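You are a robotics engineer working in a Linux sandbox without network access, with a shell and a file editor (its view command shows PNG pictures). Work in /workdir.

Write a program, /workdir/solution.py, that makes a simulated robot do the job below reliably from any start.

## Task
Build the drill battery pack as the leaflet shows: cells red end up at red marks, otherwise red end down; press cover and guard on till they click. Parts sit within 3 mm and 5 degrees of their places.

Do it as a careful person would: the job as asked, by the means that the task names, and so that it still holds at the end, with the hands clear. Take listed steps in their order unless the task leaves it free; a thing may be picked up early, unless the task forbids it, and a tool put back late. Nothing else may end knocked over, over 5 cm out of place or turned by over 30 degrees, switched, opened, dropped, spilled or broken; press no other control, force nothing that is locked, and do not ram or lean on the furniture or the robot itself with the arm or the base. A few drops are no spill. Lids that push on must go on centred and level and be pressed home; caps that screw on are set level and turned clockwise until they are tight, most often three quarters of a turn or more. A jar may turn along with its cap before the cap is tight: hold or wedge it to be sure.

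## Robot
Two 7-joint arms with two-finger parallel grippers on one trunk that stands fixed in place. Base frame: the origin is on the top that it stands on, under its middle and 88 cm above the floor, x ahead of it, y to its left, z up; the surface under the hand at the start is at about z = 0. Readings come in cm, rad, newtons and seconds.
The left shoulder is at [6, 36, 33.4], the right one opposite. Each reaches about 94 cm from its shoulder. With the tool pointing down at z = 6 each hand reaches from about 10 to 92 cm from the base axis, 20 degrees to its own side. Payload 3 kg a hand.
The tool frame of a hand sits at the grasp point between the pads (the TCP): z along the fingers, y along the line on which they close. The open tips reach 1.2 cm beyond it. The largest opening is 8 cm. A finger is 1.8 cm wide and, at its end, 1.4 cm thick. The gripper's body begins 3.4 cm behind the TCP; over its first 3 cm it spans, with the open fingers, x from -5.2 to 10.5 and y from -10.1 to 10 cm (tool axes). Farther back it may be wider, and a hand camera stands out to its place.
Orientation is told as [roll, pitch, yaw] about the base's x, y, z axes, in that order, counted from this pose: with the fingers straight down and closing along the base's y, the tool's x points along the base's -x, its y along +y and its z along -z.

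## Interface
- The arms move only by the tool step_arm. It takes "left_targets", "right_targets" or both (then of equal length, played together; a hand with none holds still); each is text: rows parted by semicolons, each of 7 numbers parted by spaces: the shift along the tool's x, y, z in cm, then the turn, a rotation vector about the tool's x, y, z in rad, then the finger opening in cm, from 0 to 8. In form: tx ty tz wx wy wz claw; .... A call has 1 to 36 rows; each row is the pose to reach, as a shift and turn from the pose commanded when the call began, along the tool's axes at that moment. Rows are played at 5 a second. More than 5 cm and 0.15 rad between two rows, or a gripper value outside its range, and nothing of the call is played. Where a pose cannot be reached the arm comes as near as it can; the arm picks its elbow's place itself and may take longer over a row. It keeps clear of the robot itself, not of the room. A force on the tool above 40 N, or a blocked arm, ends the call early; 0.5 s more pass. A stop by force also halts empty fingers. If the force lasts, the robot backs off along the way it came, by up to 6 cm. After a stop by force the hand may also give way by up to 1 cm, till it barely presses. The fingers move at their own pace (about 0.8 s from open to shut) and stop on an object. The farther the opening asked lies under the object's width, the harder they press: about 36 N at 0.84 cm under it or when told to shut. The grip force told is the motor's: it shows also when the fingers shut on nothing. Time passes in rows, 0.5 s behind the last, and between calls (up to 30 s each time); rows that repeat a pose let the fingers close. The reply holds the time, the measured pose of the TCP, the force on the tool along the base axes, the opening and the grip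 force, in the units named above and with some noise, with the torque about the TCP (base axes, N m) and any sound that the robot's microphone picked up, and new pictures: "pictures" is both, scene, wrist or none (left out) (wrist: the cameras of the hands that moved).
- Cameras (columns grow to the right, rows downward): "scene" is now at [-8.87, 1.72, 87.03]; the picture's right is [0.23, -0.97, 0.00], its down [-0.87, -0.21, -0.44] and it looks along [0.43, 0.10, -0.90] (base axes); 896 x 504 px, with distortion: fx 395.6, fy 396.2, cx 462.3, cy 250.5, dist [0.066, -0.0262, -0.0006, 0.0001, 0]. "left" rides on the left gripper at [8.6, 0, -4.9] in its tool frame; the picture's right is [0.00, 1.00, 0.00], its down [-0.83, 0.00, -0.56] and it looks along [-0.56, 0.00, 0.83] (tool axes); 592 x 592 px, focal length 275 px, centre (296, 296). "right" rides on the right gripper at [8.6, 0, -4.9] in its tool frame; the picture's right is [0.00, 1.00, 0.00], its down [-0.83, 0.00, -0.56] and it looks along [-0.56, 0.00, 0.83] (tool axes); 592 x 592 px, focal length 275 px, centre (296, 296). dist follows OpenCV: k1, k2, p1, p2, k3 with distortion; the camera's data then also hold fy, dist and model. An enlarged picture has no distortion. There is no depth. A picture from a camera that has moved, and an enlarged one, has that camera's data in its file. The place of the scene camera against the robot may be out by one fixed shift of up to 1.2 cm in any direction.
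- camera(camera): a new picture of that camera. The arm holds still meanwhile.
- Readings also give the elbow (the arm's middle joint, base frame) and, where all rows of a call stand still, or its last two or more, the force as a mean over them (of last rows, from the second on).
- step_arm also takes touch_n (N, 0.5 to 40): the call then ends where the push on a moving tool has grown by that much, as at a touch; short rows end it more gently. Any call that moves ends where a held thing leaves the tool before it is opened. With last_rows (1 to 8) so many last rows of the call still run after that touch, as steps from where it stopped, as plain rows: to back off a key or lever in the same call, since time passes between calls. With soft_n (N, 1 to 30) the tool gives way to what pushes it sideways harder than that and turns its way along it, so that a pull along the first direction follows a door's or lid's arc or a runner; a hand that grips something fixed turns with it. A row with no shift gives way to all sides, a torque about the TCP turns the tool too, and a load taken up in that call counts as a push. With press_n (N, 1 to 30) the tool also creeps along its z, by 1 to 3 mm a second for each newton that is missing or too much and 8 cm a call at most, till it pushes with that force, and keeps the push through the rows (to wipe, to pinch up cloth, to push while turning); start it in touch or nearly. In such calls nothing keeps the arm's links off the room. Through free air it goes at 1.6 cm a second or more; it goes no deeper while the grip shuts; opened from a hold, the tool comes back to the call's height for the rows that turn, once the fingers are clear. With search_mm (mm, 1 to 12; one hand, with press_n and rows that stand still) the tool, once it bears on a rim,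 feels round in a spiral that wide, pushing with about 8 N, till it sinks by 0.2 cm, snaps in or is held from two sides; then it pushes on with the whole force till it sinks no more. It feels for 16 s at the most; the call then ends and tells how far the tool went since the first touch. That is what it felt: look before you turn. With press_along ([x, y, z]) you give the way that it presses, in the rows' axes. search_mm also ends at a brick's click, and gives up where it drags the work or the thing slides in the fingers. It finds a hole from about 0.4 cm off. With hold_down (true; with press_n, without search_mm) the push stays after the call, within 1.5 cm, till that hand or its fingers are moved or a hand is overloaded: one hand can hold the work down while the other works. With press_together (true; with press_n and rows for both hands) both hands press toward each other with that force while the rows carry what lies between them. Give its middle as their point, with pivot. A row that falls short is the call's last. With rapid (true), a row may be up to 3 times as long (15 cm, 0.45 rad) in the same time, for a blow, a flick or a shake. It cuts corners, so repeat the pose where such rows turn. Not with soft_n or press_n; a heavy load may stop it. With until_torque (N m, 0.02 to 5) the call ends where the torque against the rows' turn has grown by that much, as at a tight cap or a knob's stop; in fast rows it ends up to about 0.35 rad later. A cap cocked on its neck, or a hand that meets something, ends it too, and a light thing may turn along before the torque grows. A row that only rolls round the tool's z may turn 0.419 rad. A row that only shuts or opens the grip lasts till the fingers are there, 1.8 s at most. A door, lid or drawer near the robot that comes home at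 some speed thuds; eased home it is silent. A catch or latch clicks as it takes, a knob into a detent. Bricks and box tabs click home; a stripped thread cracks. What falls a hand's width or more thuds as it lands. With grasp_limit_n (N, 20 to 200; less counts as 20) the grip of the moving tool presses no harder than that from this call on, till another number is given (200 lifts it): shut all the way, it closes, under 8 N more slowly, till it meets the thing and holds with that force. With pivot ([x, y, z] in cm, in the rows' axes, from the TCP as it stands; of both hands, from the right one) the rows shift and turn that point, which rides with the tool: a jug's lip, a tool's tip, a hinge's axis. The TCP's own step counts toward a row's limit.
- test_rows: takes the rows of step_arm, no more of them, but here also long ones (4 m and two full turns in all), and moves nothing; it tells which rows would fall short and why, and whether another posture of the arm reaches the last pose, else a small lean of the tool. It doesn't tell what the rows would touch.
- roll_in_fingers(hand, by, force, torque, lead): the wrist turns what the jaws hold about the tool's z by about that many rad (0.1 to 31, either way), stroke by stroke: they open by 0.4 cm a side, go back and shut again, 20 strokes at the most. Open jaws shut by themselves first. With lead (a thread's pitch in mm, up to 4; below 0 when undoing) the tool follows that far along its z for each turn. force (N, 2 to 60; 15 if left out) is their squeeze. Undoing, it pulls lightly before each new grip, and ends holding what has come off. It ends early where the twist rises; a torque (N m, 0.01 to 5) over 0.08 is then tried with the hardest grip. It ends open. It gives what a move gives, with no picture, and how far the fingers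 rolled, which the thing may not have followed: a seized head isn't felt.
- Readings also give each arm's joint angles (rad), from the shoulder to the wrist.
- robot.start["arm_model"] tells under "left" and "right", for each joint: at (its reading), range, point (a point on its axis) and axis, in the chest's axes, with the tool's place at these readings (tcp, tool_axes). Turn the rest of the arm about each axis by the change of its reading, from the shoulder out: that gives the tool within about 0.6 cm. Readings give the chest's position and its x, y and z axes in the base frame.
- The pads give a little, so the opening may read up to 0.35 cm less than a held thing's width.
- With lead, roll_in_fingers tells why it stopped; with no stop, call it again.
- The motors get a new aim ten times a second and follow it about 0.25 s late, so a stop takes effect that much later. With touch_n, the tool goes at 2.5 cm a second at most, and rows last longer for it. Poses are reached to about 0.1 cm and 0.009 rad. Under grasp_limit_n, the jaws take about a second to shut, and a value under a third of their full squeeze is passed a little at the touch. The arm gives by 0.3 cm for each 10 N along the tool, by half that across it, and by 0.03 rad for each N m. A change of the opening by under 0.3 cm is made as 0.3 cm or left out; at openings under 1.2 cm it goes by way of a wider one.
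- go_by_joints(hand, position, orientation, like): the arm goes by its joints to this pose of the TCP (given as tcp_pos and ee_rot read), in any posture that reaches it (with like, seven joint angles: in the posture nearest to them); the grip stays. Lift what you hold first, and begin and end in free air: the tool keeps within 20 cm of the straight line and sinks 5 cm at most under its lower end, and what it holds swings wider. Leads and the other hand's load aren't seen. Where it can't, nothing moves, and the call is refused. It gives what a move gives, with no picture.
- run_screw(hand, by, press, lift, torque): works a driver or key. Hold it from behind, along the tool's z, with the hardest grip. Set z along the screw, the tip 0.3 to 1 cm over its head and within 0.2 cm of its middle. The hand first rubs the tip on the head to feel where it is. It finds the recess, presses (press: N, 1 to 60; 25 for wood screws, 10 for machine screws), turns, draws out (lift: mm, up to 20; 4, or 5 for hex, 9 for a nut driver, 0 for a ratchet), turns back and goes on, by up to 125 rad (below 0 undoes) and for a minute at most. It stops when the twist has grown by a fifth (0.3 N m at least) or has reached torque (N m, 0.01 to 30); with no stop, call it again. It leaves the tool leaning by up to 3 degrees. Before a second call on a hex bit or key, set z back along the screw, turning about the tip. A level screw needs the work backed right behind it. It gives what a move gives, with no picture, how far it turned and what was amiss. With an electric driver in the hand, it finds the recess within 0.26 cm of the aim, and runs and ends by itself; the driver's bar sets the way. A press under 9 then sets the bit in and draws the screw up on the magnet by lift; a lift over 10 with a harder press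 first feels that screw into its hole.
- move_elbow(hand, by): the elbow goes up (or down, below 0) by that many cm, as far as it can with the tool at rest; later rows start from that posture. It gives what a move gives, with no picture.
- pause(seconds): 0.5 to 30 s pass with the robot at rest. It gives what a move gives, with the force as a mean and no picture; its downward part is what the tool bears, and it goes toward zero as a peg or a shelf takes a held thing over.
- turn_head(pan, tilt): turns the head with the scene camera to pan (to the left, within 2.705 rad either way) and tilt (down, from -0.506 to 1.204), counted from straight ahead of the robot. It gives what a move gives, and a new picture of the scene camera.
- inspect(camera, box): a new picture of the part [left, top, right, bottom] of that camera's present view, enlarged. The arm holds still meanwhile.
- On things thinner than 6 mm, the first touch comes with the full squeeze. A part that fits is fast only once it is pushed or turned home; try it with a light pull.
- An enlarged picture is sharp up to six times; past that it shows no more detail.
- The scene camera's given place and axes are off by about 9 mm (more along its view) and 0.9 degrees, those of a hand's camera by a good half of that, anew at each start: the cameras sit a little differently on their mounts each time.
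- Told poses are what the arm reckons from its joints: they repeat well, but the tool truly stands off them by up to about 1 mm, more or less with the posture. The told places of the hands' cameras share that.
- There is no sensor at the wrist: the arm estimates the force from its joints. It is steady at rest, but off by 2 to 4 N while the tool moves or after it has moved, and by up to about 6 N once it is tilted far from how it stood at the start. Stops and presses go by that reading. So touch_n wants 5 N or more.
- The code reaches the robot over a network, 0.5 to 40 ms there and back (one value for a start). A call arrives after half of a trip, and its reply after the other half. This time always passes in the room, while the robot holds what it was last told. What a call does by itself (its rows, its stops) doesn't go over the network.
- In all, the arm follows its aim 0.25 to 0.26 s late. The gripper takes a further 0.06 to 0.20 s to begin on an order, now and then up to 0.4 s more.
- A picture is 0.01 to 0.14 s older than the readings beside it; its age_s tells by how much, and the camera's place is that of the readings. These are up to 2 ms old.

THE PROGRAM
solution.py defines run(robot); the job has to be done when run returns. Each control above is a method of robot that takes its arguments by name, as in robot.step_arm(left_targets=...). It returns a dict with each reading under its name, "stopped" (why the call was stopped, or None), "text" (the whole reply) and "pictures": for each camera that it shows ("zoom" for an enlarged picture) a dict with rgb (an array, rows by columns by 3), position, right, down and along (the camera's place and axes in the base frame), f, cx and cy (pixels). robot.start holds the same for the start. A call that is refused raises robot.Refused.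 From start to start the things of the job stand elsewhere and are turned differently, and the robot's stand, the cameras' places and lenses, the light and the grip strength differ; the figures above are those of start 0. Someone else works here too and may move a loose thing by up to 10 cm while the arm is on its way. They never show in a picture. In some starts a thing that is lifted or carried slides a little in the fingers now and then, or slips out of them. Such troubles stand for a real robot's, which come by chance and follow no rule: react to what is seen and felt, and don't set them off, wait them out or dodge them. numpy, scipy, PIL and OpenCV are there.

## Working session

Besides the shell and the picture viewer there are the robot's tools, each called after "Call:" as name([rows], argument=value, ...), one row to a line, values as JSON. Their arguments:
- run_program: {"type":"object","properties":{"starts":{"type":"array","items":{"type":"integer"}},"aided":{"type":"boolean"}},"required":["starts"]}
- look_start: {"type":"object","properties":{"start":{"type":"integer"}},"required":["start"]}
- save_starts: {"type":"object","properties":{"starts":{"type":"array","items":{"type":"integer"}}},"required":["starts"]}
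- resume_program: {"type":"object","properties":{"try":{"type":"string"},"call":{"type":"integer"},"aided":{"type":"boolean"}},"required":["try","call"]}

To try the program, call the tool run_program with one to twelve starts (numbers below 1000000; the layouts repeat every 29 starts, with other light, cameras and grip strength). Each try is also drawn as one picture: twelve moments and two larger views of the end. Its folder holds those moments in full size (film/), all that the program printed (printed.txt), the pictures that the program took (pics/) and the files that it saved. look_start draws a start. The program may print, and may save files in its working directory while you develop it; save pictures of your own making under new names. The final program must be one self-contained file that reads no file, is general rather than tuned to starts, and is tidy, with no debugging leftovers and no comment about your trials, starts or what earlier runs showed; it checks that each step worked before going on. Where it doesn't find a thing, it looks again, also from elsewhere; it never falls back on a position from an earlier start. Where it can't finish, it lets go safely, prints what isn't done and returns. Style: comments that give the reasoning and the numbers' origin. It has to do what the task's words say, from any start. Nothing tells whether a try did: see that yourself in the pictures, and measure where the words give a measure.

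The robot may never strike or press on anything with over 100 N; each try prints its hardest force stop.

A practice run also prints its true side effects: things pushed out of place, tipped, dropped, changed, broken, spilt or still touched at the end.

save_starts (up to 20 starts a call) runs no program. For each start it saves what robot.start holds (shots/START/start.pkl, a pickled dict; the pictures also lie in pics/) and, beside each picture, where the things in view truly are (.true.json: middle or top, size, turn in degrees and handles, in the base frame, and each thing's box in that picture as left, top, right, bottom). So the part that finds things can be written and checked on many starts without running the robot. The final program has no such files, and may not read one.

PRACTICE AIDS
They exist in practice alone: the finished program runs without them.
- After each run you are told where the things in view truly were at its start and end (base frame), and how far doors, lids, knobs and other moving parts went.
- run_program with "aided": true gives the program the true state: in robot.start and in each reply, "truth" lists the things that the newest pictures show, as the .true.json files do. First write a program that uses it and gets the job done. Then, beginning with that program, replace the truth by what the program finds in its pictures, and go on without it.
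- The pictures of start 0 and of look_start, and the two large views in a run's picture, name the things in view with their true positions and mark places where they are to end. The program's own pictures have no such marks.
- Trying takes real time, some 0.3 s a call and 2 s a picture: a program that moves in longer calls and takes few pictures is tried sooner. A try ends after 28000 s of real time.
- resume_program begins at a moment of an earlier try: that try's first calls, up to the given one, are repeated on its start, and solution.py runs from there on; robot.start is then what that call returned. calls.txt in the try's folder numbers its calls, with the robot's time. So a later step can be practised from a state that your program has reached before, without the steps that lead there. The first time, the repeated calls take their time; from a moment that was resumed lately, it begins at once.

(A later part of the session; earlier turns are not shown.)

Call:
run_program(starts=[304,305,306,307,308,309,310,311,312,313,314,293])

```text
start 304: the program ran to its end; ended at 666 s after 339 calls; force stops 0; side effects: none; picture: runs/043_start304/film.png
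truly, at the start (base frame, cm): pack cell middle [28.7, 49.4, 2.2], turned 60.0 degrees; pack cell middle [32.3, 39.6, 3.1], turned 90.0 degrees; pack cell middle [28.6, 33.6, 3.1], turned 131.0 degrees; pack cell middle [32.3, 29.2, 3.1], turned -90.0 degrees; pack cell middle [32.3, 24.0, 3.1], turned 90.0 degrees; pack cell middle [35.5, 48.9, 2.2], turned -100.0 degrees; pack cell middle [46.2, 42.5, 1.1], turned 88.0 degrees; pack cell middle [38.5, 34.4, 3.1], turned 90.0 degrees; pack cell middle [38.5, 29.2, 3.1], turned 90.0 degrees; pack cell middle [40.4, 18.5, 3.1], turned -55.0 degrees; link plate middle [19.4, -11.0, 3.0], turned -26.0 degrees; pack cover middle [37.4, -9.2, 4.5], turned -90.0 degrees; contact guard middle [20.3, 29.8, 1.6], turned 32.0 degrees; tire inflator air chuck middle [54.0, 2.0, 14.3], turned -90.0 degrees; tire inflator plug middle [69.7, 15.0, 20.0], turned -90.0 degrees; tire inflator middle [53.8, 10.0, 8.2], turned -90.0 degrees
truly, at the end (base frame, cm): link plate middle [27.9, 13.0, 7.8], turned -90.0 degrees; pack cover middle [27.8, 13.1, 5.7], turned -90.0 degrees; contact guard middle [27.9, 10.5, 10.1], turned 90.0 degrees; arbor press lever middle [59.9, -37.3, 35.0], turned to -0.0 degrees (shut 0.0, open 110.0); hydraulic press ram middle [57.0, 72.0, 26.8], slid to 0.0 (shut 0.0, open 7.0); bench vise moving jaw middle [34.0, -73.4, 8.7], slid to 0.0 (shut -4.0, open 5.9)
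truly, parts that move: tire inflator pressure dial turns from 0 (shut) to 120 (open) degrees: 0 at the start, 0 to 0 on the way, 0 at the end; tire inflator start button slides from 0 (shut) to 4 (open) mm: -0 at the start, -0 to -0 on the way, -0 at the end; hydraulic press ram slides from 0 (shut) to 70 (open) mm: 0 at the start, 0 to 0 on the way, 0 at the end; arbor press lever turns from 0 (shut) to 110 (open) degrees: -0 at the start, -0 to -0 on the way, -0 at the end; bench vise moving jaw slides from -40 (shut) to 59 (open) mm: 0 at the start, 0 to 0 on the way, 0 at the end; measuring drawer slides from 0 (shut) to 352 (open) mm: 0 at the start, 0 to 0 on the way, 0 at the end; locks drawer slides from 0 (shut) to 352 (open) mm: 0 at the start, 0 to 0 on the way, 0 at the end
Trouble: the cell is not where it was.
Trouble: the guard slipped out of the right hand.
The pack is built.

start 305: the program ran to its end; ended at 806 s after 446 calls; force stops 0; side effects: none; picture: runs/043_start305/film.png
truly, at the start (base frame, cm): pack cell middle [29.2, 43.8, 3.1], turned 1.0 degrees; pack cell middle [32.3, 39.6, 3.1], turned 90.0 degrees; pack cell middle [32.3, 34.4, 3.1], turned -90.0 degrees; pack cell middle [32.3, 29.2, 3.1], turned -90.0 degrees; pack cell middle [32.3, 24.0, 3.1], turned 90.0 degrees; pack cell middle [46.3, 41.7, 1.1], turned -91.0 degrees; pack cell middle [38.5, 39.6, 3.1], turned -90.0 degrees; pack cell middle [38.5, 34.4, 3.1], turned 90.0 degrees; pack cell middle [38.5, 29.2, 3.1], turned 90.0 degrees; pack cell middle [35.5, 13.6, 3.1], turned 178.0 degrees; link plate middle [21.9, -7.9, 3.2], turned 114.0 degrees; pack cover middle [36.1, -11.3, 4.5], turned -87.0 degrees; contact guard middle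 [22.8, 27.6, 1.7], turned -75.0 degrees; tire inflator plug middle [69.7, 15.0, 20.0], turned -90.0 degrees; tire inflator air chuck middle [54.0, 2.0, 14.3], turned -90.0 degrees; tire inflator cord middle [66.7, 11.3, 5.5]
truly, at the end (base frame, cm): link plate middle [27.8, 13.0, 7.8], turned -90.0 degrees; pack cover middle [27.9, 13.0, 5.7], turned -90.0 degrees; contact guard middle [27.9, 10.4, 10.1], turned 91.0 degrees; arbor press lever middle [59.9, -37.3, 35.0], turned to -0.0 degrees (shut 0.0, open 110.0); hydraulic press ram middle [57.0, 72.0, 26.8], slid to 0.0 (shut 0.0, open 7.0); bench vise moving jaw middle [34.0, -73.4, 8.7], slid to 0.0 (shut -4.0, open 5.9); battery pack leaflet middle [24.7, 73.9, 13.3], turned -70.0 degrees
truly, parts that move: tire inflator start button slides from 0 (shut) to 4 (open) mm: -0 at the start, -0 to -0 on the way, -0 at the end; tire inflator pressure dial turns from 0 (shut) to 120 (open) degrees: 0 at the start, 0 to 0 on the way, 0 at the end; hydraulic press ram slides from 0 (shut) to 70 (open) mm: 0 at the start, 0 to 0 on the way, 0 at the end; arbor press lever turns from 0 (shut) to 110 (open) degrees: -0 at the start, -0 to -0 on the way, -0 at the end; bench vise moving jaw slides from -40 (shut) to 59 (open) mm: 0 at the start, 0 to 0 on the way, 0 at the end
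Trouble: a cell is not in its pocket as marked.
Trouble: the guard slipped out of the right hand.
Trouble: the cover does not click.
Trouble: the guard is not where it was.
Not done: the cover's click.

start 306: the program ran to its end; ended at 1643 s after 604 calls; force stops 3, the hardest at 68 N; side effects: none; picture: runs/043_start306/film.png
truly, at the start (base frame, cm): pack cell middle [32.3, 44.8, 3.1], turned -90.0 degrees; pack cell middle [32.3, 39.6, 3.1], turned 90.0 degrees; pack cell middle [32.3, 34.4, 3.1], turned -90.0 degrees; pack cell middle [32.3, 29.2, 3.1], turned -90.0 degrees; pack cell middle [32.3, 24.0, 3.1], turned 90.0 degrees; pack cell middle [30.3, 49.4, 2.2], turned -75.0 degrees; pack cell middle [38.5, 39.6, 3.1], turned -90.0 degrees; pack cell middle [38.5, 34.4, 3.1], turned 90.0 degrees; pack cell middle [38.5, 29.2, 3.1], turned 90.0 degrees; pack cell middle [39.9, 16.2, 3.1], turned 126.0 degrees; link plate middle [22.5, -16.1, 3.2], turned 126.0 degrees; pack cover middle [37.4, -9.2, 4.5], turned -90.0 degrees; contact guard middle [23.2, 0.3, 1.7], turned 170.0 degrees; tire inflator air chuck middle [54.0, 2.0, 14.3], turned -90.0 degrees; tire inflator plug middle [69.7, 15.0, 20.0], turned -90.0 degrees; hydraulic press ram middle [57.0, 72.0, 26.8], slid to 0.0 (shut 0.0, open 7.0)
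truly, at the end (base frame, cm): pack cell middle [25.8, 18.3, 3.5], turned -53.0 degrees; pack cell middle [29.9, 13.0, 3.5], turned -78.0 degrees; pack cell middle [29.9, 10.3, 3.5], turned -76.0 degrees; pack cell middle [29.9, 15.6, 3.5], turned -51.0 degrees; pack cell middle [25.7, 13.0, 3.5], turned -137.0 degrees; pack cell middle [25.8, 15.6, 3.5], turned 146.0 degrees; pack cell middle [52.1, 50.6, 1.1], turned -118.0 degrees; pack cell middle [25.7, 10.4, 3.5], turned -96.0 degrees; pack cell middle [29.8, 18.3, 3.5], turned 80.0 degrees; pack cell middle [29.9, 7.7, 3.5], turned 178.0 degrees; link plate middle [22.5, -16.1, 3.2], turned 126.0 degrees; pack cover middle [37.4, -9.2, 4.5], turned -90.0 degrees; contact guard middle [23.2, 0.3, 1.7], turned 170.0 degrees; arbor press lever middle [59.9, -37.3, 35.0], turned to -0.0 degrees (shut 0.0, open 110.0); hydraulic press ram middle [57.0, 72.0, 26.8], slid to 0.0 (shut 0.0, open 7.0); bench vise moving jaw middle [34.0, -73.4, 8.7], slid to 0.0 (shut -4.0, open 5.9)
truly, parts that move: hydraulic press ram slides from 0 (shut) to 70 (open) mm: 0 at the start, 0 to 0 on the way, 0 at the end; tire inflator pressure dial turns from 0 (shut) to 120 (open) degrees: 0 at the start, 0 to 0 on the way, 0 at the end; arbor press lever turns from 0 (shut) to 110 (open) degrees: -0 at the start, -0 to -0 on the way, -0 at the end; tire inflator start button slides from 0 (shut) to 4 (open) mm: -0 at the start, -0 to -0 on the way, -0 at the end; bench vise moving jaw slides from -40 (shut) to 59 (open) mm: 0 at the start, 0 to 0 on the way, 0 at the end
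Trouble: the cell slipped out of the right hand.
Trouble: the cell slipped out of the right hand.
Trouble: the cell slipped out of the left hand.
Trouble: the cell is not where it was.
Trouble: the cell is not where it was.
Trouble: the cell is not where it was.
Trouble: no hand can take the cell.
Trouble: no hand can take the cell.
Trouble: no hand can take the cell.
Trouble: no hand can take the cell.
Trouble: no hand can take the cell.
Trouble: the left hand did not get where it was sent.
Trouble: the left hand did not get where it was sent.
Trouble: the left hand did not get where it was sent.
Not done: 1 of the cells, the plate, the cover, the guard.

start 307: the program ran to its end; ended at 1112 s after 539 calls; force stops 0; side effects: none; picture: runs/043_start307/film.png
truly, at the start (base frame, cm): pack cell middle [28.2, 46.5, 3.1], turned 10.0 degrees; pack cell middle [32.3, 39.6, 3.1], turned 90.0 degrees; pack cell middle [28.3, 34.0, 3.1], turned 33.0 degrees; pack cell middle [29.0, 29.5, 3.1], turned 168.0 degrees; pack cell middle [32.3, 24.0, 3.1], turned 90.0 degrees; pack cell middle [41.8, 43.5, 3.1], turned -122.0 degrees; pack cell middle [44.5, 38.9, 2.2], turned 143.0 degrees; pack cell middle [38.5, 34.4, 3.1], turned 90.0 degrees; pack cell middle [38.5, 29.2, 3.1], turned 90.0 degrees; pack cell middle [35.7, 16.5, 3.1], turned -68.0 degrees; link plate middle [22.7, -7.6, 3.2], turned 167.0 degrees; pack cover middle [37.4, -9.2, 4.5], turned -90.0 degrees; contact guard middle [36.6, 5.9, 1.7], turned 156.0 degrees; tire inflator air chuck middle [54.0, 2.0, 14.3], turned -90.0 degrees; hydraulic press ram middle [57.0, 72.0, 26.8], slid to 0.0 (shut 0.0, open 7.0); tire inflator plug middle [69.7, 15.0, 20.0], turned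 -90.0 degrees
truly, at the end (base frame, cm): pack cell middle [25.8, 7.7, 3.4], turned 119.0 degrees; pack cell middle [25.7, 15.7, 3.4], turned -69.0 degrees; pack cell middle [25.8, 18.4, 3.4], turned 60.0 degrees; pack cell middle [25.8, 13.0, 3.4], turned -135.0 degrees; pack cell middle [25.8, 10.4, 3.4], turned -143.0 degrees; link plate middle [27.8, 13.1, 7.8], turned -90.0 degrees; pack cover middle [27.8, 13.0, 5.7], turned -90.0 degrees; contact guard middle [58.5, -24.5, 0.8], turned 62.0 degrees; arbor press lever middle [59.9, -37.3, 35.0], turned to -0.0 degrees (shut 0.0, open 110.0); hydraulic press ram middle [57.0, 72.0, 26.8], slid to 0.0 (shut 0.0, open 7.0); bench vise moving jaw middle [34.0, -73.4, 8.7], slid to 0.0 (shut -4.0, open 5.9); battery pack leaflet middle [21.6, 73.3, 13.3], turned -60.0 degrees
truly, parts that move: hydraulic press ram slides from 0 (shut) to 70 (open) mm: 0 at the start, 0 to 0 on the way, 0 at the end; tire inflator pressure dial turns from 0 (shut) to 120 (open) degrees: 0 at the start, 0 to 0 on the way, 0 at the end; tire inflator start button slides from 0 (shut) to 4 (open) mm: -0 at the start, -0 to -0 on the way, -0 at the end; arbor press lever turns from 0 (shut) to 110 (open) degrees: -0 at the start, -0 to -0 on the way, -0 at the end; bench vise moving jaw slides from -40 (shut) to 59 (open) mm: 0 at the start, 0 to 0 on the way, 0 at the end; measuring drawer slides from 0 (shut) to 352 (open) mm: 0 at the start, 0 to 0 on the way, 0 at the end; arbor press ram slides from 0 (shut) to 60 (open) mm: -0 at the start, -0 to -0 on the way, -0 at the end; bronze bushing slides from 0 (shut) to 17 (open) mm: 0 at the start, 0 to 0 on the way, 0 at the end
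Trouble: a cell is not in its pocket as marked.
Trouble: the guard slipped out of the right hand.
Trouble: there is no guard to be seen.
Trouble: there is no guard to be seen.
Trouble: no hand can take the guard.
Trouble: no hand can take the guard.
Trouble: no hand can take the guard.
Trouble: the left hand touched something on its way to the guard.
Trouble: the right hand touched something on its way to the guard.
Not done: the guard.

start 308: the program ran to its end; ended at 863 s after 426 calls; force stops 0; side effects: none; picture: runs/043_start308/film.png
truly, at the start (base frame, cm): pack cell middle [28.6, 39.7, 3.1], turned -148.0 degrees; pack cell middle [32.3, 34.6, 3.1], turned 90.0 degrees; pack cell middle [28.6, 27.8, 3.1], turned -17.0 degrees; pack cell middle [32.3, 24.2, 3.1], turned -90.0 degrees; pack cell middle [32.3, 19.0, 3.1], turned 90.0 degrees; pack cell middle [41.9, 40.1, 3.1], turned 170.0 degrees; pack cell middle [46.5, 32.8, 1.1], turned 90.0 degrees; pack cell middle [38.5, 29.4, 3.1], turned 90.0 degrees; pack cell middle [38.5, 24.2, 3.1], turned 90.0 degrees; pack cell middle [40.6, 11.3, 3.1], turned 42.0 degrees; link plate middle [24.2, -12.8, 3.2], turned 54.0 degrees; contact guard middle [22.4, 32.2, 1.7], turned -159.0 degrees; tire inflator plug middle [69.7, 10.0, 20.0], turned -90.0 degrees; tire inflator air chuck middle [54.0, -3.0, 14.3], turned -90.0 degrees; tire inflator middle [53.8, 5.0, 8.2], turned -90.0 degrees; hydraulic press ram middle [57.0, 67.0, 26.8], slid to 0.0 (shut 0.0, open 7.0)
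truly, at the end (base frame, cm): link plate middle [27.8, 7.9, 7.8], turned -90.0 degrees; pack cover middle [27.9, 7.9, 5.7], turned -90.0 degrees; contact guard middle [27.9, 5.3, 10.1], turned 90.0 degrees; arbor press lever middle [59.9, -42.3, 35.0], turned to -0.0 degrees (shut 0.0, open 110.0); hydraulic press ram middle [57.0, 67.0, 26.8], slid to 0.0 (shut 0.0, open 7.0); battery pack leaflet middle [23.1, 72.0, 13.3], turned -72.0 degrees; arbor press ram middle [65.0, -49.0, 24.8], slid to -0.0 (shut 0.0, open 6.0)
truly, parts that move: hydraulic press ram slides from 0 (shut) to 70 (open) mm: 0 at the start, 0 to 0 on the way, 0 at the end; tire inflator pressure dial turns from 0 (shut) to 120 (open) degrees: 0 at the start, 0 to 0 on the way, 0 at the end; tire inflator start button slides from 0 (shut) to 4 (open) mm: -0 at the start, -0 to -0 on the way, -0 at the end; arbor press lever turns from 0 (shut) to 110 (open) degrees: -0 at the start, -0 to -0 on the way, -0 at the end; locks drawer slides from 0 (shut) to 352 (open) mm: 0 at the start, 0 to 0 on the way, 0 at the end; arbor press ram slides from 0 (shut) to 60 (open) mm: -0 at the start, -0 to -0 on the way, -0 at the end
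Trouble: the plate slipped out of the left hand.
Trouble: the guard slipped out of the right hand.
Trouble: there is no room to take the guard this way.
Trouble: there is no room to take the guard this way.
Trouble: the guard slipped out of the right hand.
The pack is built.

start 309: the program ran to its end; ended at 647 s after 339 calls; force stops 0; side effects: none; picture: runs/043_start309/film.png
truly, at the start (base frame, cm): pack cell middle [32.3, 44.8, 3.1], turned -90.0 degrees; pack cell middle [32.3, 39.6, 3.1], turned 90.0 degrees; pack cell middle [32.3, 34.4, 3.1], turned -90.0 degrees; pack cell middle [32.3, 29.2, 3.1], turned -90.0 degrees; pack cell middle [32.3, 24.0, 3.1], turned 90.0 degrees; pack cell middle [36.6, 51.9, 1.1], turned -178.0 degrees; pack cell middle [44.3, 39.2, 2.2], turned 74.0 degrees; pack cell middle [38.5, 34.4, 3.1], turned 90.0 degrees; pack cell middle [38.5, 29.2, 3.1], turned 90.0 degrees; pack cell middle [35.0, 17.2, 3.1], turned -108.0 degrees; link plate middle [22.5, -12.3, 3.2], turned 119.0 degrees; pack cover middle [37.9, -5.4, 4.5], turned 93.0 degrees; contact guard middle [22.3, 37.1, 1.7], turned 123.0 degrees; tire inflator plug middle [69.7, 15.0, 20.0], turned -90.0 degrees; tire inflator air chuck middle [54.0, 2.0, 14.3], turned -90.0 degrees; tire inflator cord middle [66.7, 11.3, 5.5]
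truly, at the end (base frame, cm): link plate middle [27.8, 13.1, 7.8], turned -90.0 degrees; pack cover middle [27.8, 13.1, 5.7], turned -90.0 degrees; contact guard middle [27.8, 10.5, 10.1], turned 90.0 degrees; arbor press lever middle [59.9, -37.3, 35.0], turned to -0.0 degrees (shut 0.0, open 110.0); hydraulic press ram middle [57.0, 72.0, 26.8], slid to 0.0 (shut 0.0, open 7.0); bench vise moving jaw middle [34.0, -73.4, 8.7], slid to 0.0 (shut -4.0, open 5.9); battery pack leaflet middle [24.4, 75.4, 13.3], turned -62.0 degrees
truly, parts that move: hydraulic press ram slides from 0 (shut) to 70 (open) mm: 0 at the start, 0 to 0 on the way, 0 at the end; tire inflator pressure dial turns from 0 (shut) to 120 (open) degrees: 0 at the start, 0 to 0 on the way, 0 at the end; tire inflator start button slides from 0 (shut) to 4 (open) mm: -0 at the start, -0 to -0 on the way, -0 at the end; arbor press lever turns from 0 (shut) to 110 (open) degrees: -0 at the start, -0 to -0 on the way, -0 at the end; bench vise moving jaw slides from -40 (shut) to 59 (open) mm: 0 at the start, 0 to 0 on the way, 0 at the end
Trouble: the guard slipped out of the left hand.
The pack is built.

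start 310: the program ran to its end; ended at 974 s after 478 calls; force stops 0; side effects: none; picture: runs/043_start310/film.png
truly, at the start (base frame, cm): pack cell middle [32.3, 44.8, 3.1], turned -90.0 degrees; pack cell middle [32.3, 39.6, 3.1], turned 90.0 degrees; pack cell middle [29.3, 35.7, 3.1], turned 129.0 degrees; pack cell middle [32.3, 29.2, 3.1], turned -90.0 degrees; pack cell middle [32.3, 24.0, 3.1], turned 90.0 degrees; pack cell middle [37.3, 49.0, 2.2], turned 109.0 degrees; pack cell middle [46.3, 40.9, 1.1], turned 91.0 degrees; pack cell middle [38.5, 34.4, 3.1], turned 90.0 degrees; pack cell middle [38.5, 29.2, 3.1], turned 90.0 degrees; pack cell middle [46.2, 23.8, 1.1], turned -90.0 degrees; link plate middle [21.6, -9.7, 3.2], turned -34.0 degrees; pack cover middle [37.4, -9.2, 4.5], turned -90.0 degrees; contact guard middle [44.4, 14.9, 1.3], turned -33.0 degrees; tire inflator air chuck middle [54.0, 2.0, 14.3], turned -90.0 degrees; hydraulic press ram middle [57.0, 72.0, 26.8], slid to 0.0 (shut 0.0, open 7.0); tire inflator plug middle [69.7, 15.0, 20.0], turned -90.0 degrees
truly, at the end (base frame, cm): pack cell middle [25.7, 10.4, 3.5], turned 164.0 degrees; pack cell middle [25.7, 15.7, 3.5], turned -72.0 degrees; pack cell middle [29.9, 10.4, 3.5], turned -119.0 degrees; pack cell middle [29.9, 15.7, 3.5], turned -5.0 degrees; pack cell middle [29.9, 18.3, 3.5], turned 58.0 degrees; pack cell middle [25.7, 13.0, 3.5], turned 33.0 degrees; pack cell middle [25.7, 18.3, 3.5], turned 91.0 degrees; pack cell middle [29.8, 7.7, 3.5], turned 45.0 degrees; pack cell middle [29.9, 13.0, 3.5], turned 66.0 degrees; pack cell middle [46.5, 26.5, 1.1], turned 76.0 degrees; link plate middle [21.6, -9.7, 3.2],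 turned -34.0 degrees; pack cover middle [37.4, -9.2, 4.5], turned -90.0 degrees; contact guard middle [45.5, 23.7, 0.8], turned -104.0 degrees; arbor press lever middle [59.9, -37.3, 35.0], turned to -0.0 degrees (shut 0.0, open 110.0); hydraulic press ram middle [57.0, 72.0, 26.8], slid to 0.0 (shut 0.0, open 7.0); bench vise moving jaw middle [34.0, -73.4, 8.7], slid to 0.0 (shut -4.0, open 5.9)
truly, parts that move: hydraulic press ram slides from 0 (shut) to 70 (open) mm: 0 at the start, 0 to 0 on the way, 0 at the end; tire inflator pressure dial turns from 0 (shut) to 120 (open) degrees: 0 at the start, 0 to 0 on the way, 0 at the end; tire inflator start button slides from 0 (shut) to 4 (open) mm: -0 at the start, -0 to -0 on the way, -0 at the end; arbor press lever turns from 0 (shut) to 110 (open) degrees: -0 at the start, -0 to -0 on the way, -0 at the end; bench vise moving jaw slides from -40 (shut) to 59 (open) mm: 0 at the start, 0 to 0 on the way, 0 at the end
Trouble: the guard slipped out of the right hand.
Trouble: the left hand did not get hold of the cell.
Trouble: the right hand did not get hold of the cell.
Trouble: the left hand did not get hold of the cell.
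Trouble: the right hand did not get hold of the cell.
Trouble: the left hand did not get hold of the cell.
Trouble: the right hand did not get hold of the cell.
Trouble: the right hand did not get hold of the cell.
Trouble: the left hand did not get hold of the cell.
Not done: 1 of the cells, the plate, the cover, the guard.

start 311: the program ran to its end; ended at 916 s after 500 calls; force stops 0; side effects: none; picture: runs/043_start311/film.png
truly, at the start (base frame, cm): pack cell middle [28.7, 45.6, 3.1], turned -27.0 degrees; pack cell middle [32.3, 39.6, 3.1], turned 90.0 degrees; pack cell middle [32.3, 34.4, 3.1], turned -90.0 degrees; pack cell middle [28.3, 26.2, 3.1], turned -114.0 degrees; pack cell middle [32.3, 24.0, 3.1], turned 90.0 degrees; pack cell middle [37.0, 49.4, 2.2], turned -168.0 degrees; pack cell middle [38.5, 39.6, 3.1], turned -90.0 degrees; pack cell middle [38.5, 34.4, 3.1], turned 90.0 degrees; pack cell middle [38.5, 29.2, 3.1], turned 90.0 degrees; pack cell middle [38.5, 24.0, 3.1], turned -90.0 degrees; link plate middle [26.0, -9.2, 3.2], turned -90.0 degrees; pack cover middle [37.4, -9.2, 4.5], turned -90.0 degrees; contact guard middle [36.2, 12.9, 1.7], turned -75.0 degrees; tire inflator air chuck middle [54.0, 2.0, 14.3], turned -90.0 degrees; tire inflator plug middle [69.7, 15.0, 20.0], turned -90.0 degrees; tire inflator middle [53.8, 10.0, 8.2], turned -90.0 degrees
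truly, at the end (base frame, cm): link plate middle [27.9, 12.9, 7.8], turned -90.0 degrees; pack cover middle [27.8, 13.0, 5.7], turned -90.0 degrees; contact guard middle [27.8, 10.4, 10.1], turned 90.0 degrees; arbor press lever middle [59.9, -37.3, 35.0], turned to -0.0 degrees (shut 0.0, open 110.0); hydraulic press ram middle [57.0, 72.0, 26.8], slid to 0.0 (shut 0.0, open 7.0); bench vise moving jaw middle [34.0, -73.4, 8.7], slid to 0.0 (shut -4.0, open 5.9)
truly, parts that move: hydraulic press ram slides from 0 (shut) to 70 (open) mm: 0 at the start, 0 to 0 on the way, 0 at the end; tire inflator start button slides from 0 (shut) to 4 (open) mm: -0 at the start, -0 to -0 on the way, -0 at the end; tire inflator pressure dial turns from 0 (shut) to 120 (open) degrees: 0 at the start, 0 to 0 on the way, 0 at the end; arbor press lever turns from 0 (shut) to 110 (open) degrees: -0 at the start, -0 to -0 on the way, -0 at the end; locks drawer slides from 0 (shut) to 352 (open) mm: 0 at the start, 0 to 0 on the way, 0 at the end; bench vise moving jaw slides from -40 (shut) to 59 (open) mm: 0 at the start, 0 to 0 on the way, 0 at the end
Trouble: a cell is not in its pocket as marked.
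Trouble: the guard slipped out of the right hand.
Trouble: the guard cannot be made out in the left hand.
Trouble: the guard slipped out of the right hand.
Trouble: the guard cannot be made out in the right hand.
The pack is built.

start 312: the program ran to its end; ended at 1281 s after 577 calls; force stops 0; side effects: none; picture: runs/043_start312/film.png
truly, at the start (base frame, cm): pack cell middle [36.0, 49.3, 2.2], turned 142.0 degrees; pack cell middle [32.3, 39.6, 3.1], turned 90.0 degrees; pack cell middle [32.3, 34.4, 3.1], turned -90.0 degrees; pack cell middle [32.3, 29.2, 3.1], turned -90.0 degrees; pack cell middle [32.3, 24.0, 3.1], turned 90.0 degrees; pack cell middle [38.5, 44.8, 3.1], turned -90.0 degrees; pack cell middle [38.5, 39.6, 3.1], turned -90.0 degrees; pack cell middle [38.5, 34.4, 3.1], turned 90.0 degrees; pack cell middle [38.5, 29.2, 3.1], turned 90.0 degrees; pack cell middle [35.0, 16.8, 3.1], turned 157.0 degrees; link plate middle [23.7, -4.5, 3.2], turned 33.0 degrees; pack cover middle [37.4, -9.2, 4.5], turned -90.0 degrees; contact guard middle [42.7, 8.7, 1.7], turned 60.0 degrees; tire inflator air chuck middle [54.0, 2.0, 14.3], turned -90.0 degrees; tire inflator plug middle [69.7, 15.0, 20.0], turned -90.0 degrees; tire inflator middle [53.8, 10.0, 8.2], turned -90.0 degrees
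truly, at the end (base frame, cm): pack cell middle [25.8, 13.1, 3.5], turned 143.0 degrees; pack cell middle [29.9, 7.7, 3.5], turned -78.0 degrees; pack cell middle [29.9, 10.4, 3.5], turned 130.0 degrees; pack cell middle [25.8, 18.3, 3.5], turned -174.0 degrees; pack cell middle [29.9, 18.3, 3.5], turned 49.0 degrees; pack cell middle [25.7, 10.4, 3.5], turned -101.0 degrees; pack cell middle [14.3, 35.2, 1.1], turned 0.0 degrees; pack cell middle [25.7, 15.6, 3.5], turned 84.0 degrees; pack cell middle [29.9, 13.0, 3.5], turned 92.0 degrees; pack cell middle [29.9, 15.7, 3.5], turned -105.0 degrees; link plate middle [23.7, -4.5, 3.2], turned 33.0 degrees; pack cover middle [37.4, -9.2, 4.5], turned -90.0 degrees; contact guard middle [42.7, 8.7, 1.7], turned 60.0 degrees; arbor press lever middle [59.9, -37.3, 35.0], turned to -0.0 degrees (shut 0.0, open 110.0); hydraulic press ram middle [57.0, 72.0, 26.8], slid to 0.0 (shut 0.0, open 7.0); bench vise moving jaw middle [34.0, -73.4, 8.7], slid to 0.0 (shut -4.0, open 5.9)
truly, parts that move: tire inflator pressure dial turns from 0 (shut) to 120 (open) degrees: 0 at the start, 0 to 0 on the way, 0 at the end; tire inflator start button slides from 0 (shut) to 4 (open) mm: -0 at the start, -0 to -0 on the way, -0 at the end; hydraulic press ram slides from 0 (shut) to 70 (open) mm: 0 at the start, 0 to 0 on the way, 0 at the end; arbor press lever turns from 0 (shut) to 110 (open) degrees: -0 at the start, -0 to -0 on the way, -0 at the end; bench vise moving jaw slides from -40 (shut) to 59 (open) mm: 0 at the start, 0 to 0 on the way, 0 at the end
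Trouble: the cell slipped out of the left hand.
Trouble: the cell is not where it was.
Trouble: the cell slipped out of the right hand.
Trouble: the hands cannot meet.
Trouble: the left hand has no clear way.
Trouble: the left hand has no clear way.
Trouble: no hand can take the cell.
Trouble: no hand can take the cell.
Trouble: there is no cell to be seen.
Trouble: there is no cell to be seen.
Trouble: there is no cell to be seen.
Trouble: there is no cell to be seen.
Trouble: there is no cell to be seen.
Trouble: there is no cell to be seen.
Not done: 1 of the cells, the plate, the cover, the guard.

start 313: the program ran to its end; ended at 815 s after 405 calls; force stops 0; side effects: none; picture: runs/043_start313/film.png
truly, at the start (base frame, cm): pack cell middle [29.7, 49.2, 2.2], turned -66.0 degrees; pack cell middle [32.3, 39.6, 3.1], turned 90.0 degrees; pack cell middle [28.4, 31.0, 3.1], turned 84.0 degrees; pack cell middle [32.3, 29.2, 3.1], turned -90.0 degrees; pack cell middle [32.3, 24.0, 3.1], turned 90.0 degrees; pack cell middle [36.1, 49.3, 2.2], turned -134.0 degrees; pack cell middle [38.5, 39.6, 3.1], turned -90.0 degrees; pack cell middle [38.5, 34.4, 3.1], turned 90.0 degrees; pack cell middle [38.5, 29.2, 3.1], turned 90.0 degrees; pack cell middle [44.1, 20.9, 2.2], turned -39.0 degrees; link plate middle [19.8, -11.2, 3.1], turned -140.0 degrees; pack cover middle [39.0, -5.6, 4.5], turned -78.0 degrees; contact guard middle [41.1, 13.9, 1.7], turned 110.0 degrees; tire inflator air chuck middle [54.0, 2.0, 14.3], turned -90.0 degrees; tire inflator plug middle [69.7, 15.0, 20.0], turned -90.0 degrees; ball pressurizer cap middle [65.0, 37.0, 22.8], turned 90.0 degrees
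truly, at the end (base frame, cm): link plate middle [27.9, 13.1, 7.8], turned -90.0 degrees; pack cover middle [27.8, 13.1, 5.7], turned -90.0 degrees; contact guard middle [27.8, 10.5, 10.1], turned -90.0 degrees; arbor press lever middle [59.9, -37.3, 35.0], turned to -0.0 degrees (shut 0.0, open 110.0); hydraulic press ram middle [57.0, 72.0, 26.8], slid to 0.0 (shut 0.0, open 7.0); bench vise moving jaw middle [34.0, -73.4, 8.7], slid to 0.0 (shut -4.0, open 5.9)
truly, parts that move: hydraulic press ram slides from 0 (shut) to 70 (open) mm: 0 at the start, 0 to 0 on the way, 0 at the end; tire inflator pressure dial turns from 0 (shut) to 120 (open) degrees: 0 at the start, 0 to 0 on the way, 0 at the end; tire inflator start button slides from 0 (shut) to 4 (open) mm: -0 at the start, -0 to -0 on the way, -0 at the end; arbor press lever turns from 0 (shut) to 110 (open) degrees: -0 at the start, -0 to -0 on the way, -0 at the end; measuring drawer slides from 0 (shut) to 352 (open) mm: 0 at the start, 0 to 0 on the way, 0 at the end; spanners drawer slides from 0 (shut) to 352 (open) mm: 0 at the start, 0 to 0 on the way, 0 at the end; locks drawer slides from 0 (shut) to 352 (open) mm: 0 at the start, 0 to 0 on the way, 0 at the end; bench vise moving jaw slides from -40 (shut) to 59 (open) mm: 0 at the start, 0 to 0 on the way, 0 at the end
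Trouble: the cell slipped out of the right hand.
Trouble: the plate is not where it was.
Trouble: the plate is not where it was.
Trouble: the guard slipped out of the right hand.
The pack is built.

start 314: the program ran to its end; ended at 728 s after 388 calls; force stops 0; side effects: none; picture: runs/043_start314/film.png
truly, at the start (base frame, cm): pack cell middle [32.3, 34.8, 3.1], turned -90.0 degrees; pack cell middle [32.3, 29.6, 3.1], turned 90.0 degrees; pack cell middle [32.3, 24.4, 3.1], turned -90.0 degrees; pack cell middle [32.3, 19.2, 3.1], turned -90.0 degrees; pack cell middle [32.3, 14.0, 3.1], turned 90.0 degrees; pack cell middle [38.3, 39.4, 2.2], turned -8.0 degrees; pack cell middle [44.4, 28.8, 2.2], turned -170.0 degrees; pack cell middle [38.5, 24.4, 3.1], turned 90.0 degrees; pack cell middle [38.5, 19.2, 3.1], turned 90.0 degrees; pack cell middle [42.8, 13.9, 3.1], turned -155.0 degrees; link plate middle [22.1, -15.5, 3.2], turned -167.0 degrees; pack cover middle [38.7, -19.2, 4.5], turned 103.0 degrees; contact guard middle [35.6, 2.2, 1.7], turned 140.0 degrees; tire inflator plug middle [69.7, 5.0, 20.0], turned -90.0 degrees; tire inflator air chuck middle [54.0, -8.0, 14.3], turned -90.0 degrees; hydraulic press ram middle [57.0, 62.0, 26.8], slid to 0.0 (shut 0.0, open 7.0)
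truly, at the end (base frame, cm): link plate middle [27.9, 3.0, 7.8], turned -90.0 degrees; pack cover middle [27.8, 3.0, 5.7], turned -90.0 degrees; contact guard middle [27.8, 0.4, 10.1], turned 90.0 degrees; arbor press lever middle [60.0, -47.3, 35.0], turned to -0.0 degrees (shut 0.0, open 110.0); hydraulic press ram middle [57.0, 62.0, 26.8], slid to 0.0 (shut 0.0, open 7.0); battery pack leaflet middle [24.3, 66.4, 13.3], turned -77.0 degrees; arbor press ram middle [65.0, -54.0, 24.8], slid to -0.0 (shut 0.0, open 6.0); maple block middle [32.0, -54.0, 3.5], turned 100.0 degrees
truly, parts that move: hydraulic press ram slides from 0 (shut) to 70 (open) mm: 0 at the start, 0 to 0 on the way, 0 at the end; tire inflator pressure dial turns from 0 (shut) to 120 (open) degrees: 0 at the start, 0 to 0 on the way, 0 at the end; tire inflator start button slides from 0 (shut) to 4 (open) mm: -0 at the start, -0 to -0 on the way, -0 at the end; arbor press lever turns from 0 (shut) to 110 (open) degrees: -0 at the start, -0 to -0 on the way, -0 at the end; spanners drawer slides from 0 (shut) to 352 (open) mm: 0 at the start, 0 to 0 on the way, 0 at the end; arbor press ram slides from 0 (shut) to 60 (open) mm: -0 at the start, -0 to -0 on the way, -0 at the end
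Trouble: a cell is not in its pocket as marked.
Trouble: there is no room to take the cell this way.
Trouble: the guard slipped out of the right hand.
The pack is built.

start 293: the program ran to its end; ended at 676 s after 391 calls; force stops 0; side effects: none; picture: runs/043_start293/film.png
truly, at the start (base frame, cm): pack cell middle [32.3, 44.8, 3.1], turned -90.0 degrees; pack cell middle [32.3, 39.6, 3.1], turned 90.0 degrees; pack cell middle [32.3, 34.4, 3.1], turned -90.0 degrees; pack cell middle [32.3, 29.2, 3.1], turned -90.0 degrees; pack cell middle [32.3, 24.0, 3.1], turned 90.0 degrees; pack cell middle [38.5, 44.8, 3.1], turned -90.0 degrees; pack cell middle [38.5, 39.6, 3.1], turned -90.0 degrees; pack cell middle [38.5, 34.4, 3.1], turned 90.0 degrees; pack cell middle [38.5, 29.2, 3.1], turned 90.0 degrees; pack cell middle [36.4, 20.0, 3.1], turned -80.0 degrees; link plate middle [22.8, -16.3, 3.2], turned 88.0 degrees; pack cover middle [37.9, -6.1, 4.5], turned 83.0 degrees; contact guard middle [44.5, 13.7, 1.3], turned -65.0 degrees; tire inflator air chuck middle [54.0, 2.0, 14.3], turned -90.0 degrees; tire inflator plug middle [69.7, 15.0, 20.0], turned -90.0 degrees; tire inflator middle [53.8, 10.0, 8.2], turned -90.0 degrees
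truly, at the end (base frame, cm): link plate middle [27.9, 13.1, 7.8], turned -90.0 degrees; pack cover middle [27.8, 13.1, 5.7], turned -90.0 degrees; contact guard middle [27.8, 10.5, 10.1], turned -90.0 degrees; arbor press lever middle [59.9, -37.3, 35.0], turned to -0.0 degrees (shut 0.0, open 110.0); hydraulic press ram middle [57.0, 72.0, 26.8], slid to 0.0 (shut 0.0, open 7.0); bench vise moving jaw middle [34.0, -73.4, 8.7], slid to 0.0 (shut -4.0, open 5.9); battery pack leaflet middle [21.2, 74.8, 13.3], turned -70.0 degrees
truly, parts that move: hydraulic press ram slides from 0 (shut) to 70 (open) mm: 0 at the start, 0 to 0 on the way, 0 at the end; tire inflator start button slides from 0 (shut) to 4 (open) mm: -0 at the start, -0 to -0 on the way, -0 at the end; tire inflator pressure dial turns from 0 (shut) to 120 (open) degrees: 0 at the start, 0 to 0 on the way, 0 at the end; bench vise moving jaw slides from -40 (shut) to 59 (open) mm: 0 at the start, 0 to 0 on the way, 0 at the end; arbor press ram slides from 0 (shut) to 60 (open) mm: -0 at the start, -0 to -0 on the way, -0 at the end; spanners drawer slides from 0 (shut) to 352 (open) mm: 0 at the start, 0 to 0 on the way, 0 at the end; arbor press lever turns from 0 (shut) to 110 (open) degrees: -0 at the start, -0 to -0 on the way, -0 at the end
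Trouble: the guard slipped out of the right hand.
Trouble: the guard cannot be made out in the left hand.
Trouble: the guard slipped out of the right hand.
The pack is built.
```

```bash
cd /workdir; grep -n "TROUBLE\|route\|found\|SHOVE\|force\b.*above\|leant\|blocked\|Traceback" runs/043_start306/log.txt | grep -v "changed by as much" | cut -c1-230 | tail -62
```

```text
43: found True [('co', 37.4, -9.1, 1.0), ('pl', 22.5, -16.0, 1.0), ('gu', 23.2, 0.4, 1.0), ('ce', 39.9, 16.3, 1.0), ('ce', 32.3, 44.9, 1.0), ('ce', 32.3, 34.5, 1.0), ('ce', 38.5, 39.6, 1.0), ('ce', 32.3, 29.3, 1.0), ('ce', 38.5, 2
46: route 0.5 cell [32.3 24.   3.1] [ 0.  0. -1.] r c0.1 tilt0.00 yaw30 gap 1.4 -> r c0.4 tilt0.00 yaw-0
54: TROUBLE the cell slipped out of the right hand
70: found True [('co', 37.4, -9.1, 1.0), ('pl', 22.5, -16.0, 1.0), ('gu', 23.2, 0.4, 1.0), ('ce', 29.9, 26.7, 0.22), ('ce', 38.5, 39.7, 1.0), ('ce', 39.9, 16.3, 1.0), ('ce', 32.3, 29.2, 1.0), ('ce', 32.3, 44.9, 1.0), ('ce', 32.3, 
72: route 0.5 cell [38.5 29.2  3. ] [-0.  0. -1.] r c0.1 tilt0.00 yaw10 gap 1.4 -> r c0.4 tilt0.00 yaw-0
89: route 0.4 cell [32.3 29.2  3.1] [0. 0. 1.] r c0.1 tilt0.00 yaw51 gap 1.4 -> r c0.2 tilt0.00 yaw90
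106: route 0.9 cell [38.5 34.4  3. ] [-0.  0. -1.] r c0.3 tilt0.25 yaw-131 gap 1.4 -> r c0.4 tilt0.25 yaw90
115: TROUBLE the cell slipped out of the right hand
131: found True [('co', 37.4, -9.1, 1.0), ('pl', 22.5, -16.0, 1.0), ('gu', 23.2, 0.4, 1.0), ('ce', 38.5, 39.7, 1.0), ('ce', 29.9, 26.6, 0.22), ('ce', 39.9, 16.3, 1.0), ('ce', 32.3, 44.9, 1.0), ('ce', 32.3, 34.5, 1.0), ('ce', 32.3,
133: route 2.0 cell [32.3 39.7  3. ] [-0.  0. -1.] r c1.2 tilt0.25 yaw-102 gap 1.4 -> r c0.5 tilt0.25 yaw90
134:  go_by_joints REFUSED it found no way there; nothing moved right [32.3 39.7 16. ] [-0.    0.25 -1.78] [ 1.   0.9  0.3  1.2 -0.3  0.8 -3.1]
142:  go_by_joints REFUSED it found no way there; nothing moved right [29.9 13.1 16. ] [0.   0.25 1.57] [ 1.2  0.3 -0.1  2.  -0.1  1.  -0.4]
144:  go_by_joints REFUSED it found no way there; nothing moved right [29.9 13.1 22. ] [0.   0.25 1.57] [ 1.2  0.2 -0.   2.  -0.1  1.1 -0.4]
155: route 0.4 cell [32.3 34.5  3.1] [0. 0. 1.] r c0.3 tilt0.00 yaw76 gap 1.4 -> r c0.2 tilt0.00 yaw90
174: route 3.5 cell [38.5 39.7  3.1] [-0. -0.  1.] l c0.3 tilt0.25 yaw5 gap 1.4 -> r c0.5 tilt0.00 yaw90
185: TROUBLE the cell slipped out of the left hand
203: found True [('co', 37.4, -9.1, 1.0), ('pl', 22.5, -16.0, 1.0), ('gu', 23.2, 0.4, 1.0), ('ce', 29.8, 26.7, 0.21), ('ce', 32.3, 44.9, 1.0), ('ce', 39.9, 16.3, 1.0), ('ce', 36.7, 1.2, 0.0), ('ce', 52.1, 50.8, 0.0), ('ce', 30.3, 
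205: route 5.3 cell [39.9 16.3  3.1] [-0. -0.  1.] l c1.4 tilt0.45 yaw-144 gap 1.4 -> r c0.6 tilt0.00 yaw90
238: route 4.1 cell [32.3 44.9  3.1] [ 0. -0.  1.] l c0.6 tilt0.65 yaw-38 gap 1.4 -> l c1.8 tilt0.65 yaw-0
257: route 7.6 cell [30.3 49.6  2.2] [-0. -0.  1.] l c1.8 tilt0.65 yaw-39 gap 1.4 -> r c1.6 tilt0.00 yaw90
262: TROUBLE the cell is not where it was
280: found True [('co', 37.4, -9.1, 1.0), ('pl', 22.5, -16.0, 1.0), ('gu', 23.2, 0.4, 1.0), ('ce', 29.8, 26.6, 0.22), ('ce', 35.9, 50.5, 1.0), ('ce', 36.7, 1.2, 0.0), ('ce', 52.1, 50.7, 0.0)]
282: route 7.3 cell [35.9 50.5  2.2] [-0. -0.  1.] l c2.4 tilt0.45 yaw-19 gap 1.4 -> r c1.6 tilt0.00 yaw90
315: route 26.4 cell [29.8 26.6  2.5] [ 0.92 -0.34  0.22] r c3.7 tilt0.58 yaw156 gap 1.4 -> r c20.2 tilt0.77 yaw90
323:  go_by_joints REFUSED it found no way there; nothing moved right [25.7 13.7 16. ] [-0.    0.77  1.57] [ 1.   0.7  0.3  1.6 -0.3  1.7 -0.1]
325:  go_by_joints REFUSED it found no way there; nothing moved right [25.7 13.7 22. ] [-0.    0.77  1.57] [ 1.1  0.6  0.3  1.6 -0.3  1.8 -0.2]
348: SHOVE cell [36.718  1.191  2.002] l c5.6 tilt0.25 yaw-60 [28.836 -1.769  3.588] [0.866 0.5   0.   ] [6.063 3.498 0.   ]
357: route 9.9 cell [42.8  4.6  2. ] [-0.99 -0.12  0.  ] l c3.7 tilt0.17 yaw8 gap 1.4 -> r c1.6 tilt0.00 yaw90
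363: TROUBLE the cell is not where it was
381: found True [('co', 37.4, -9.1, 1.0), ('pl', 22.5, -16.0, 1.0), ('gu', 23.2, 0.4, 1.0), ('ce', 40.6, 1.9, 0.0), ('ce', 52.1, 50.7, -0.0)]
392: SHOVE cell [40.572  1.872  2.006] r c4.7 tilt0.25 yaw30 [41.1    3.709  3.591] [-0.5    0.866  0.   ] [-1.749  3.032  0.   ]
403: route 8.3 cell [38.8  4.8  2. ] [-0.99  0.12  0.  ] l c1.6 tilt0.08 yaw-7 gap 1.4 -> r c1.6 tilt0.00 yaw90
411: TROUBLE the cell is not where it was
429: found False [('co', 37.4, -9.1, 1.0), ('pl', 22.5, -16.0, 1.0), ('gu', 23.2, 0.4, 1.0), ('ce', 39.4, 4.0, 0.0)]
440: found True [('co', 37.4, -9.1, 1.0), ('pl', 22.5, -16.0, 1.0), ('gu', 23.2, 0.4, 1.0), ('ce', 52.1, 50.6, 0.0), ('ce', 39.4, 4.0, 0.0)]
442: route 16.1 cell [39.4  4.   2. ] [-0.88 -0.47  0.  ] r c2.5 tilt0.08 yaw28 gap 0.6 -> l c5.2 tilt0.00 yaw-90
476: TROUBLE no hand can take the cell
494: found True [('co', 37.4, -9.1, 1.0), ('pl', 22.5, -16.0, 1.0), ('gu', 23.2, 0.4, 1.0), ('ce', 52.1, 50.7, 0.0)]
501: TROUBLE no hand can take the cell
519: found True [('co', 37.4, -9.1, 1.0), ('pl', 22.5, -16.0, 1.0), ('gu', 23.2, 0.4, 1.0), ('ce', 52.1, 50.7, 0.0)]
530: found True [('co', 37.4, -9.1, 1.0), ('pl', 22.5, -16.0, 1.0), ('gu', 23.2, 0.4, 1.0), ('ce', 52.1, 50.7, 0.0)]
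534: TROUBLE no hand can take the cell
551: found True [('co', 37.4, -9.1, 1.0), ('pl', 22.5, -16.0, 1.0), ('gu', 23.2, 0.4, 1.0), ('ce', 52.1, 50.7, 0.0)]
562: found True [('co', 37.4, -9.1, 1.0), ('pl', 22.5, -16.0, 1.0), ('gu', 23.2, 0.4, 1.0), ('ce', 52.1, 50.6, -0.0)]
566: TROUBLE no hand can take the cell
582: found True [('co', 37.4, -9.1, 1.0), ('pl', 22.5, -16.0, 1.0), ('gu', 23.2, 0.4, 1.0), ('ce', 52.1, 50.7, -0.0)]
593: found True [('co', 37.4, -9.1, 1.0), ('pl', 22.5, -16.0, 1.0), ('gu', 23.2, 0.4, 1.0), ('ce', 52.1, 50.7, -0.0)]
597: TROUBLE no hand can take the cell
613: found True [('co', 37.4, -9.1, 1.0), ('pl', 22.5, -16.1, 1.0), ('gu', 23.2, 0.4, 1.0), ('ce', 52.1, 50.7, 0.0)]
624: found True [('co', 37.4, -9.1, 1.0), ('pl', 22.5, -16.0, 1.0), ('gu', 23.2, 0.4, 1.0), ('ce', 52.1, 50.7, 0.0)]
627: TROUBLE the left hand did not get where it was sent
643: found True [('co', 37.4, -9.1, 1.0), ('pl', 22.5, -16.0, 1.0), ('gu', 23.2, 0.4, 1.0), ('ce', 52.1, 50.7, 0.0)]
654: found True [('co', 37.4, -9.1, 1.0), ('pl', 22.5, -16.0, 1.0), ('gu', 23.2, 0.4, 1.0), ('ce', 52.1, 50.7, 0.0)]
657: TROUBLE the left hand did not get where it was sent
673: found True [('co', 37.4, -9.1, 1.0), ('pl', 22.5, -16.0, 1.0), ('gu', 23.2, 0.4, 1.0), ('ce', 52.1, 50.7, 0.0)]
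684: found True [('co', 37.4, -9.1, 1.0), ('pl', 22.5, -16.0, 1.0), ('gu', 23.2, 0.4, 1.0), ('ce', 52.1, 50.7, 0.0)]
687: TROUBLE the left hand did not get where it was sent
```

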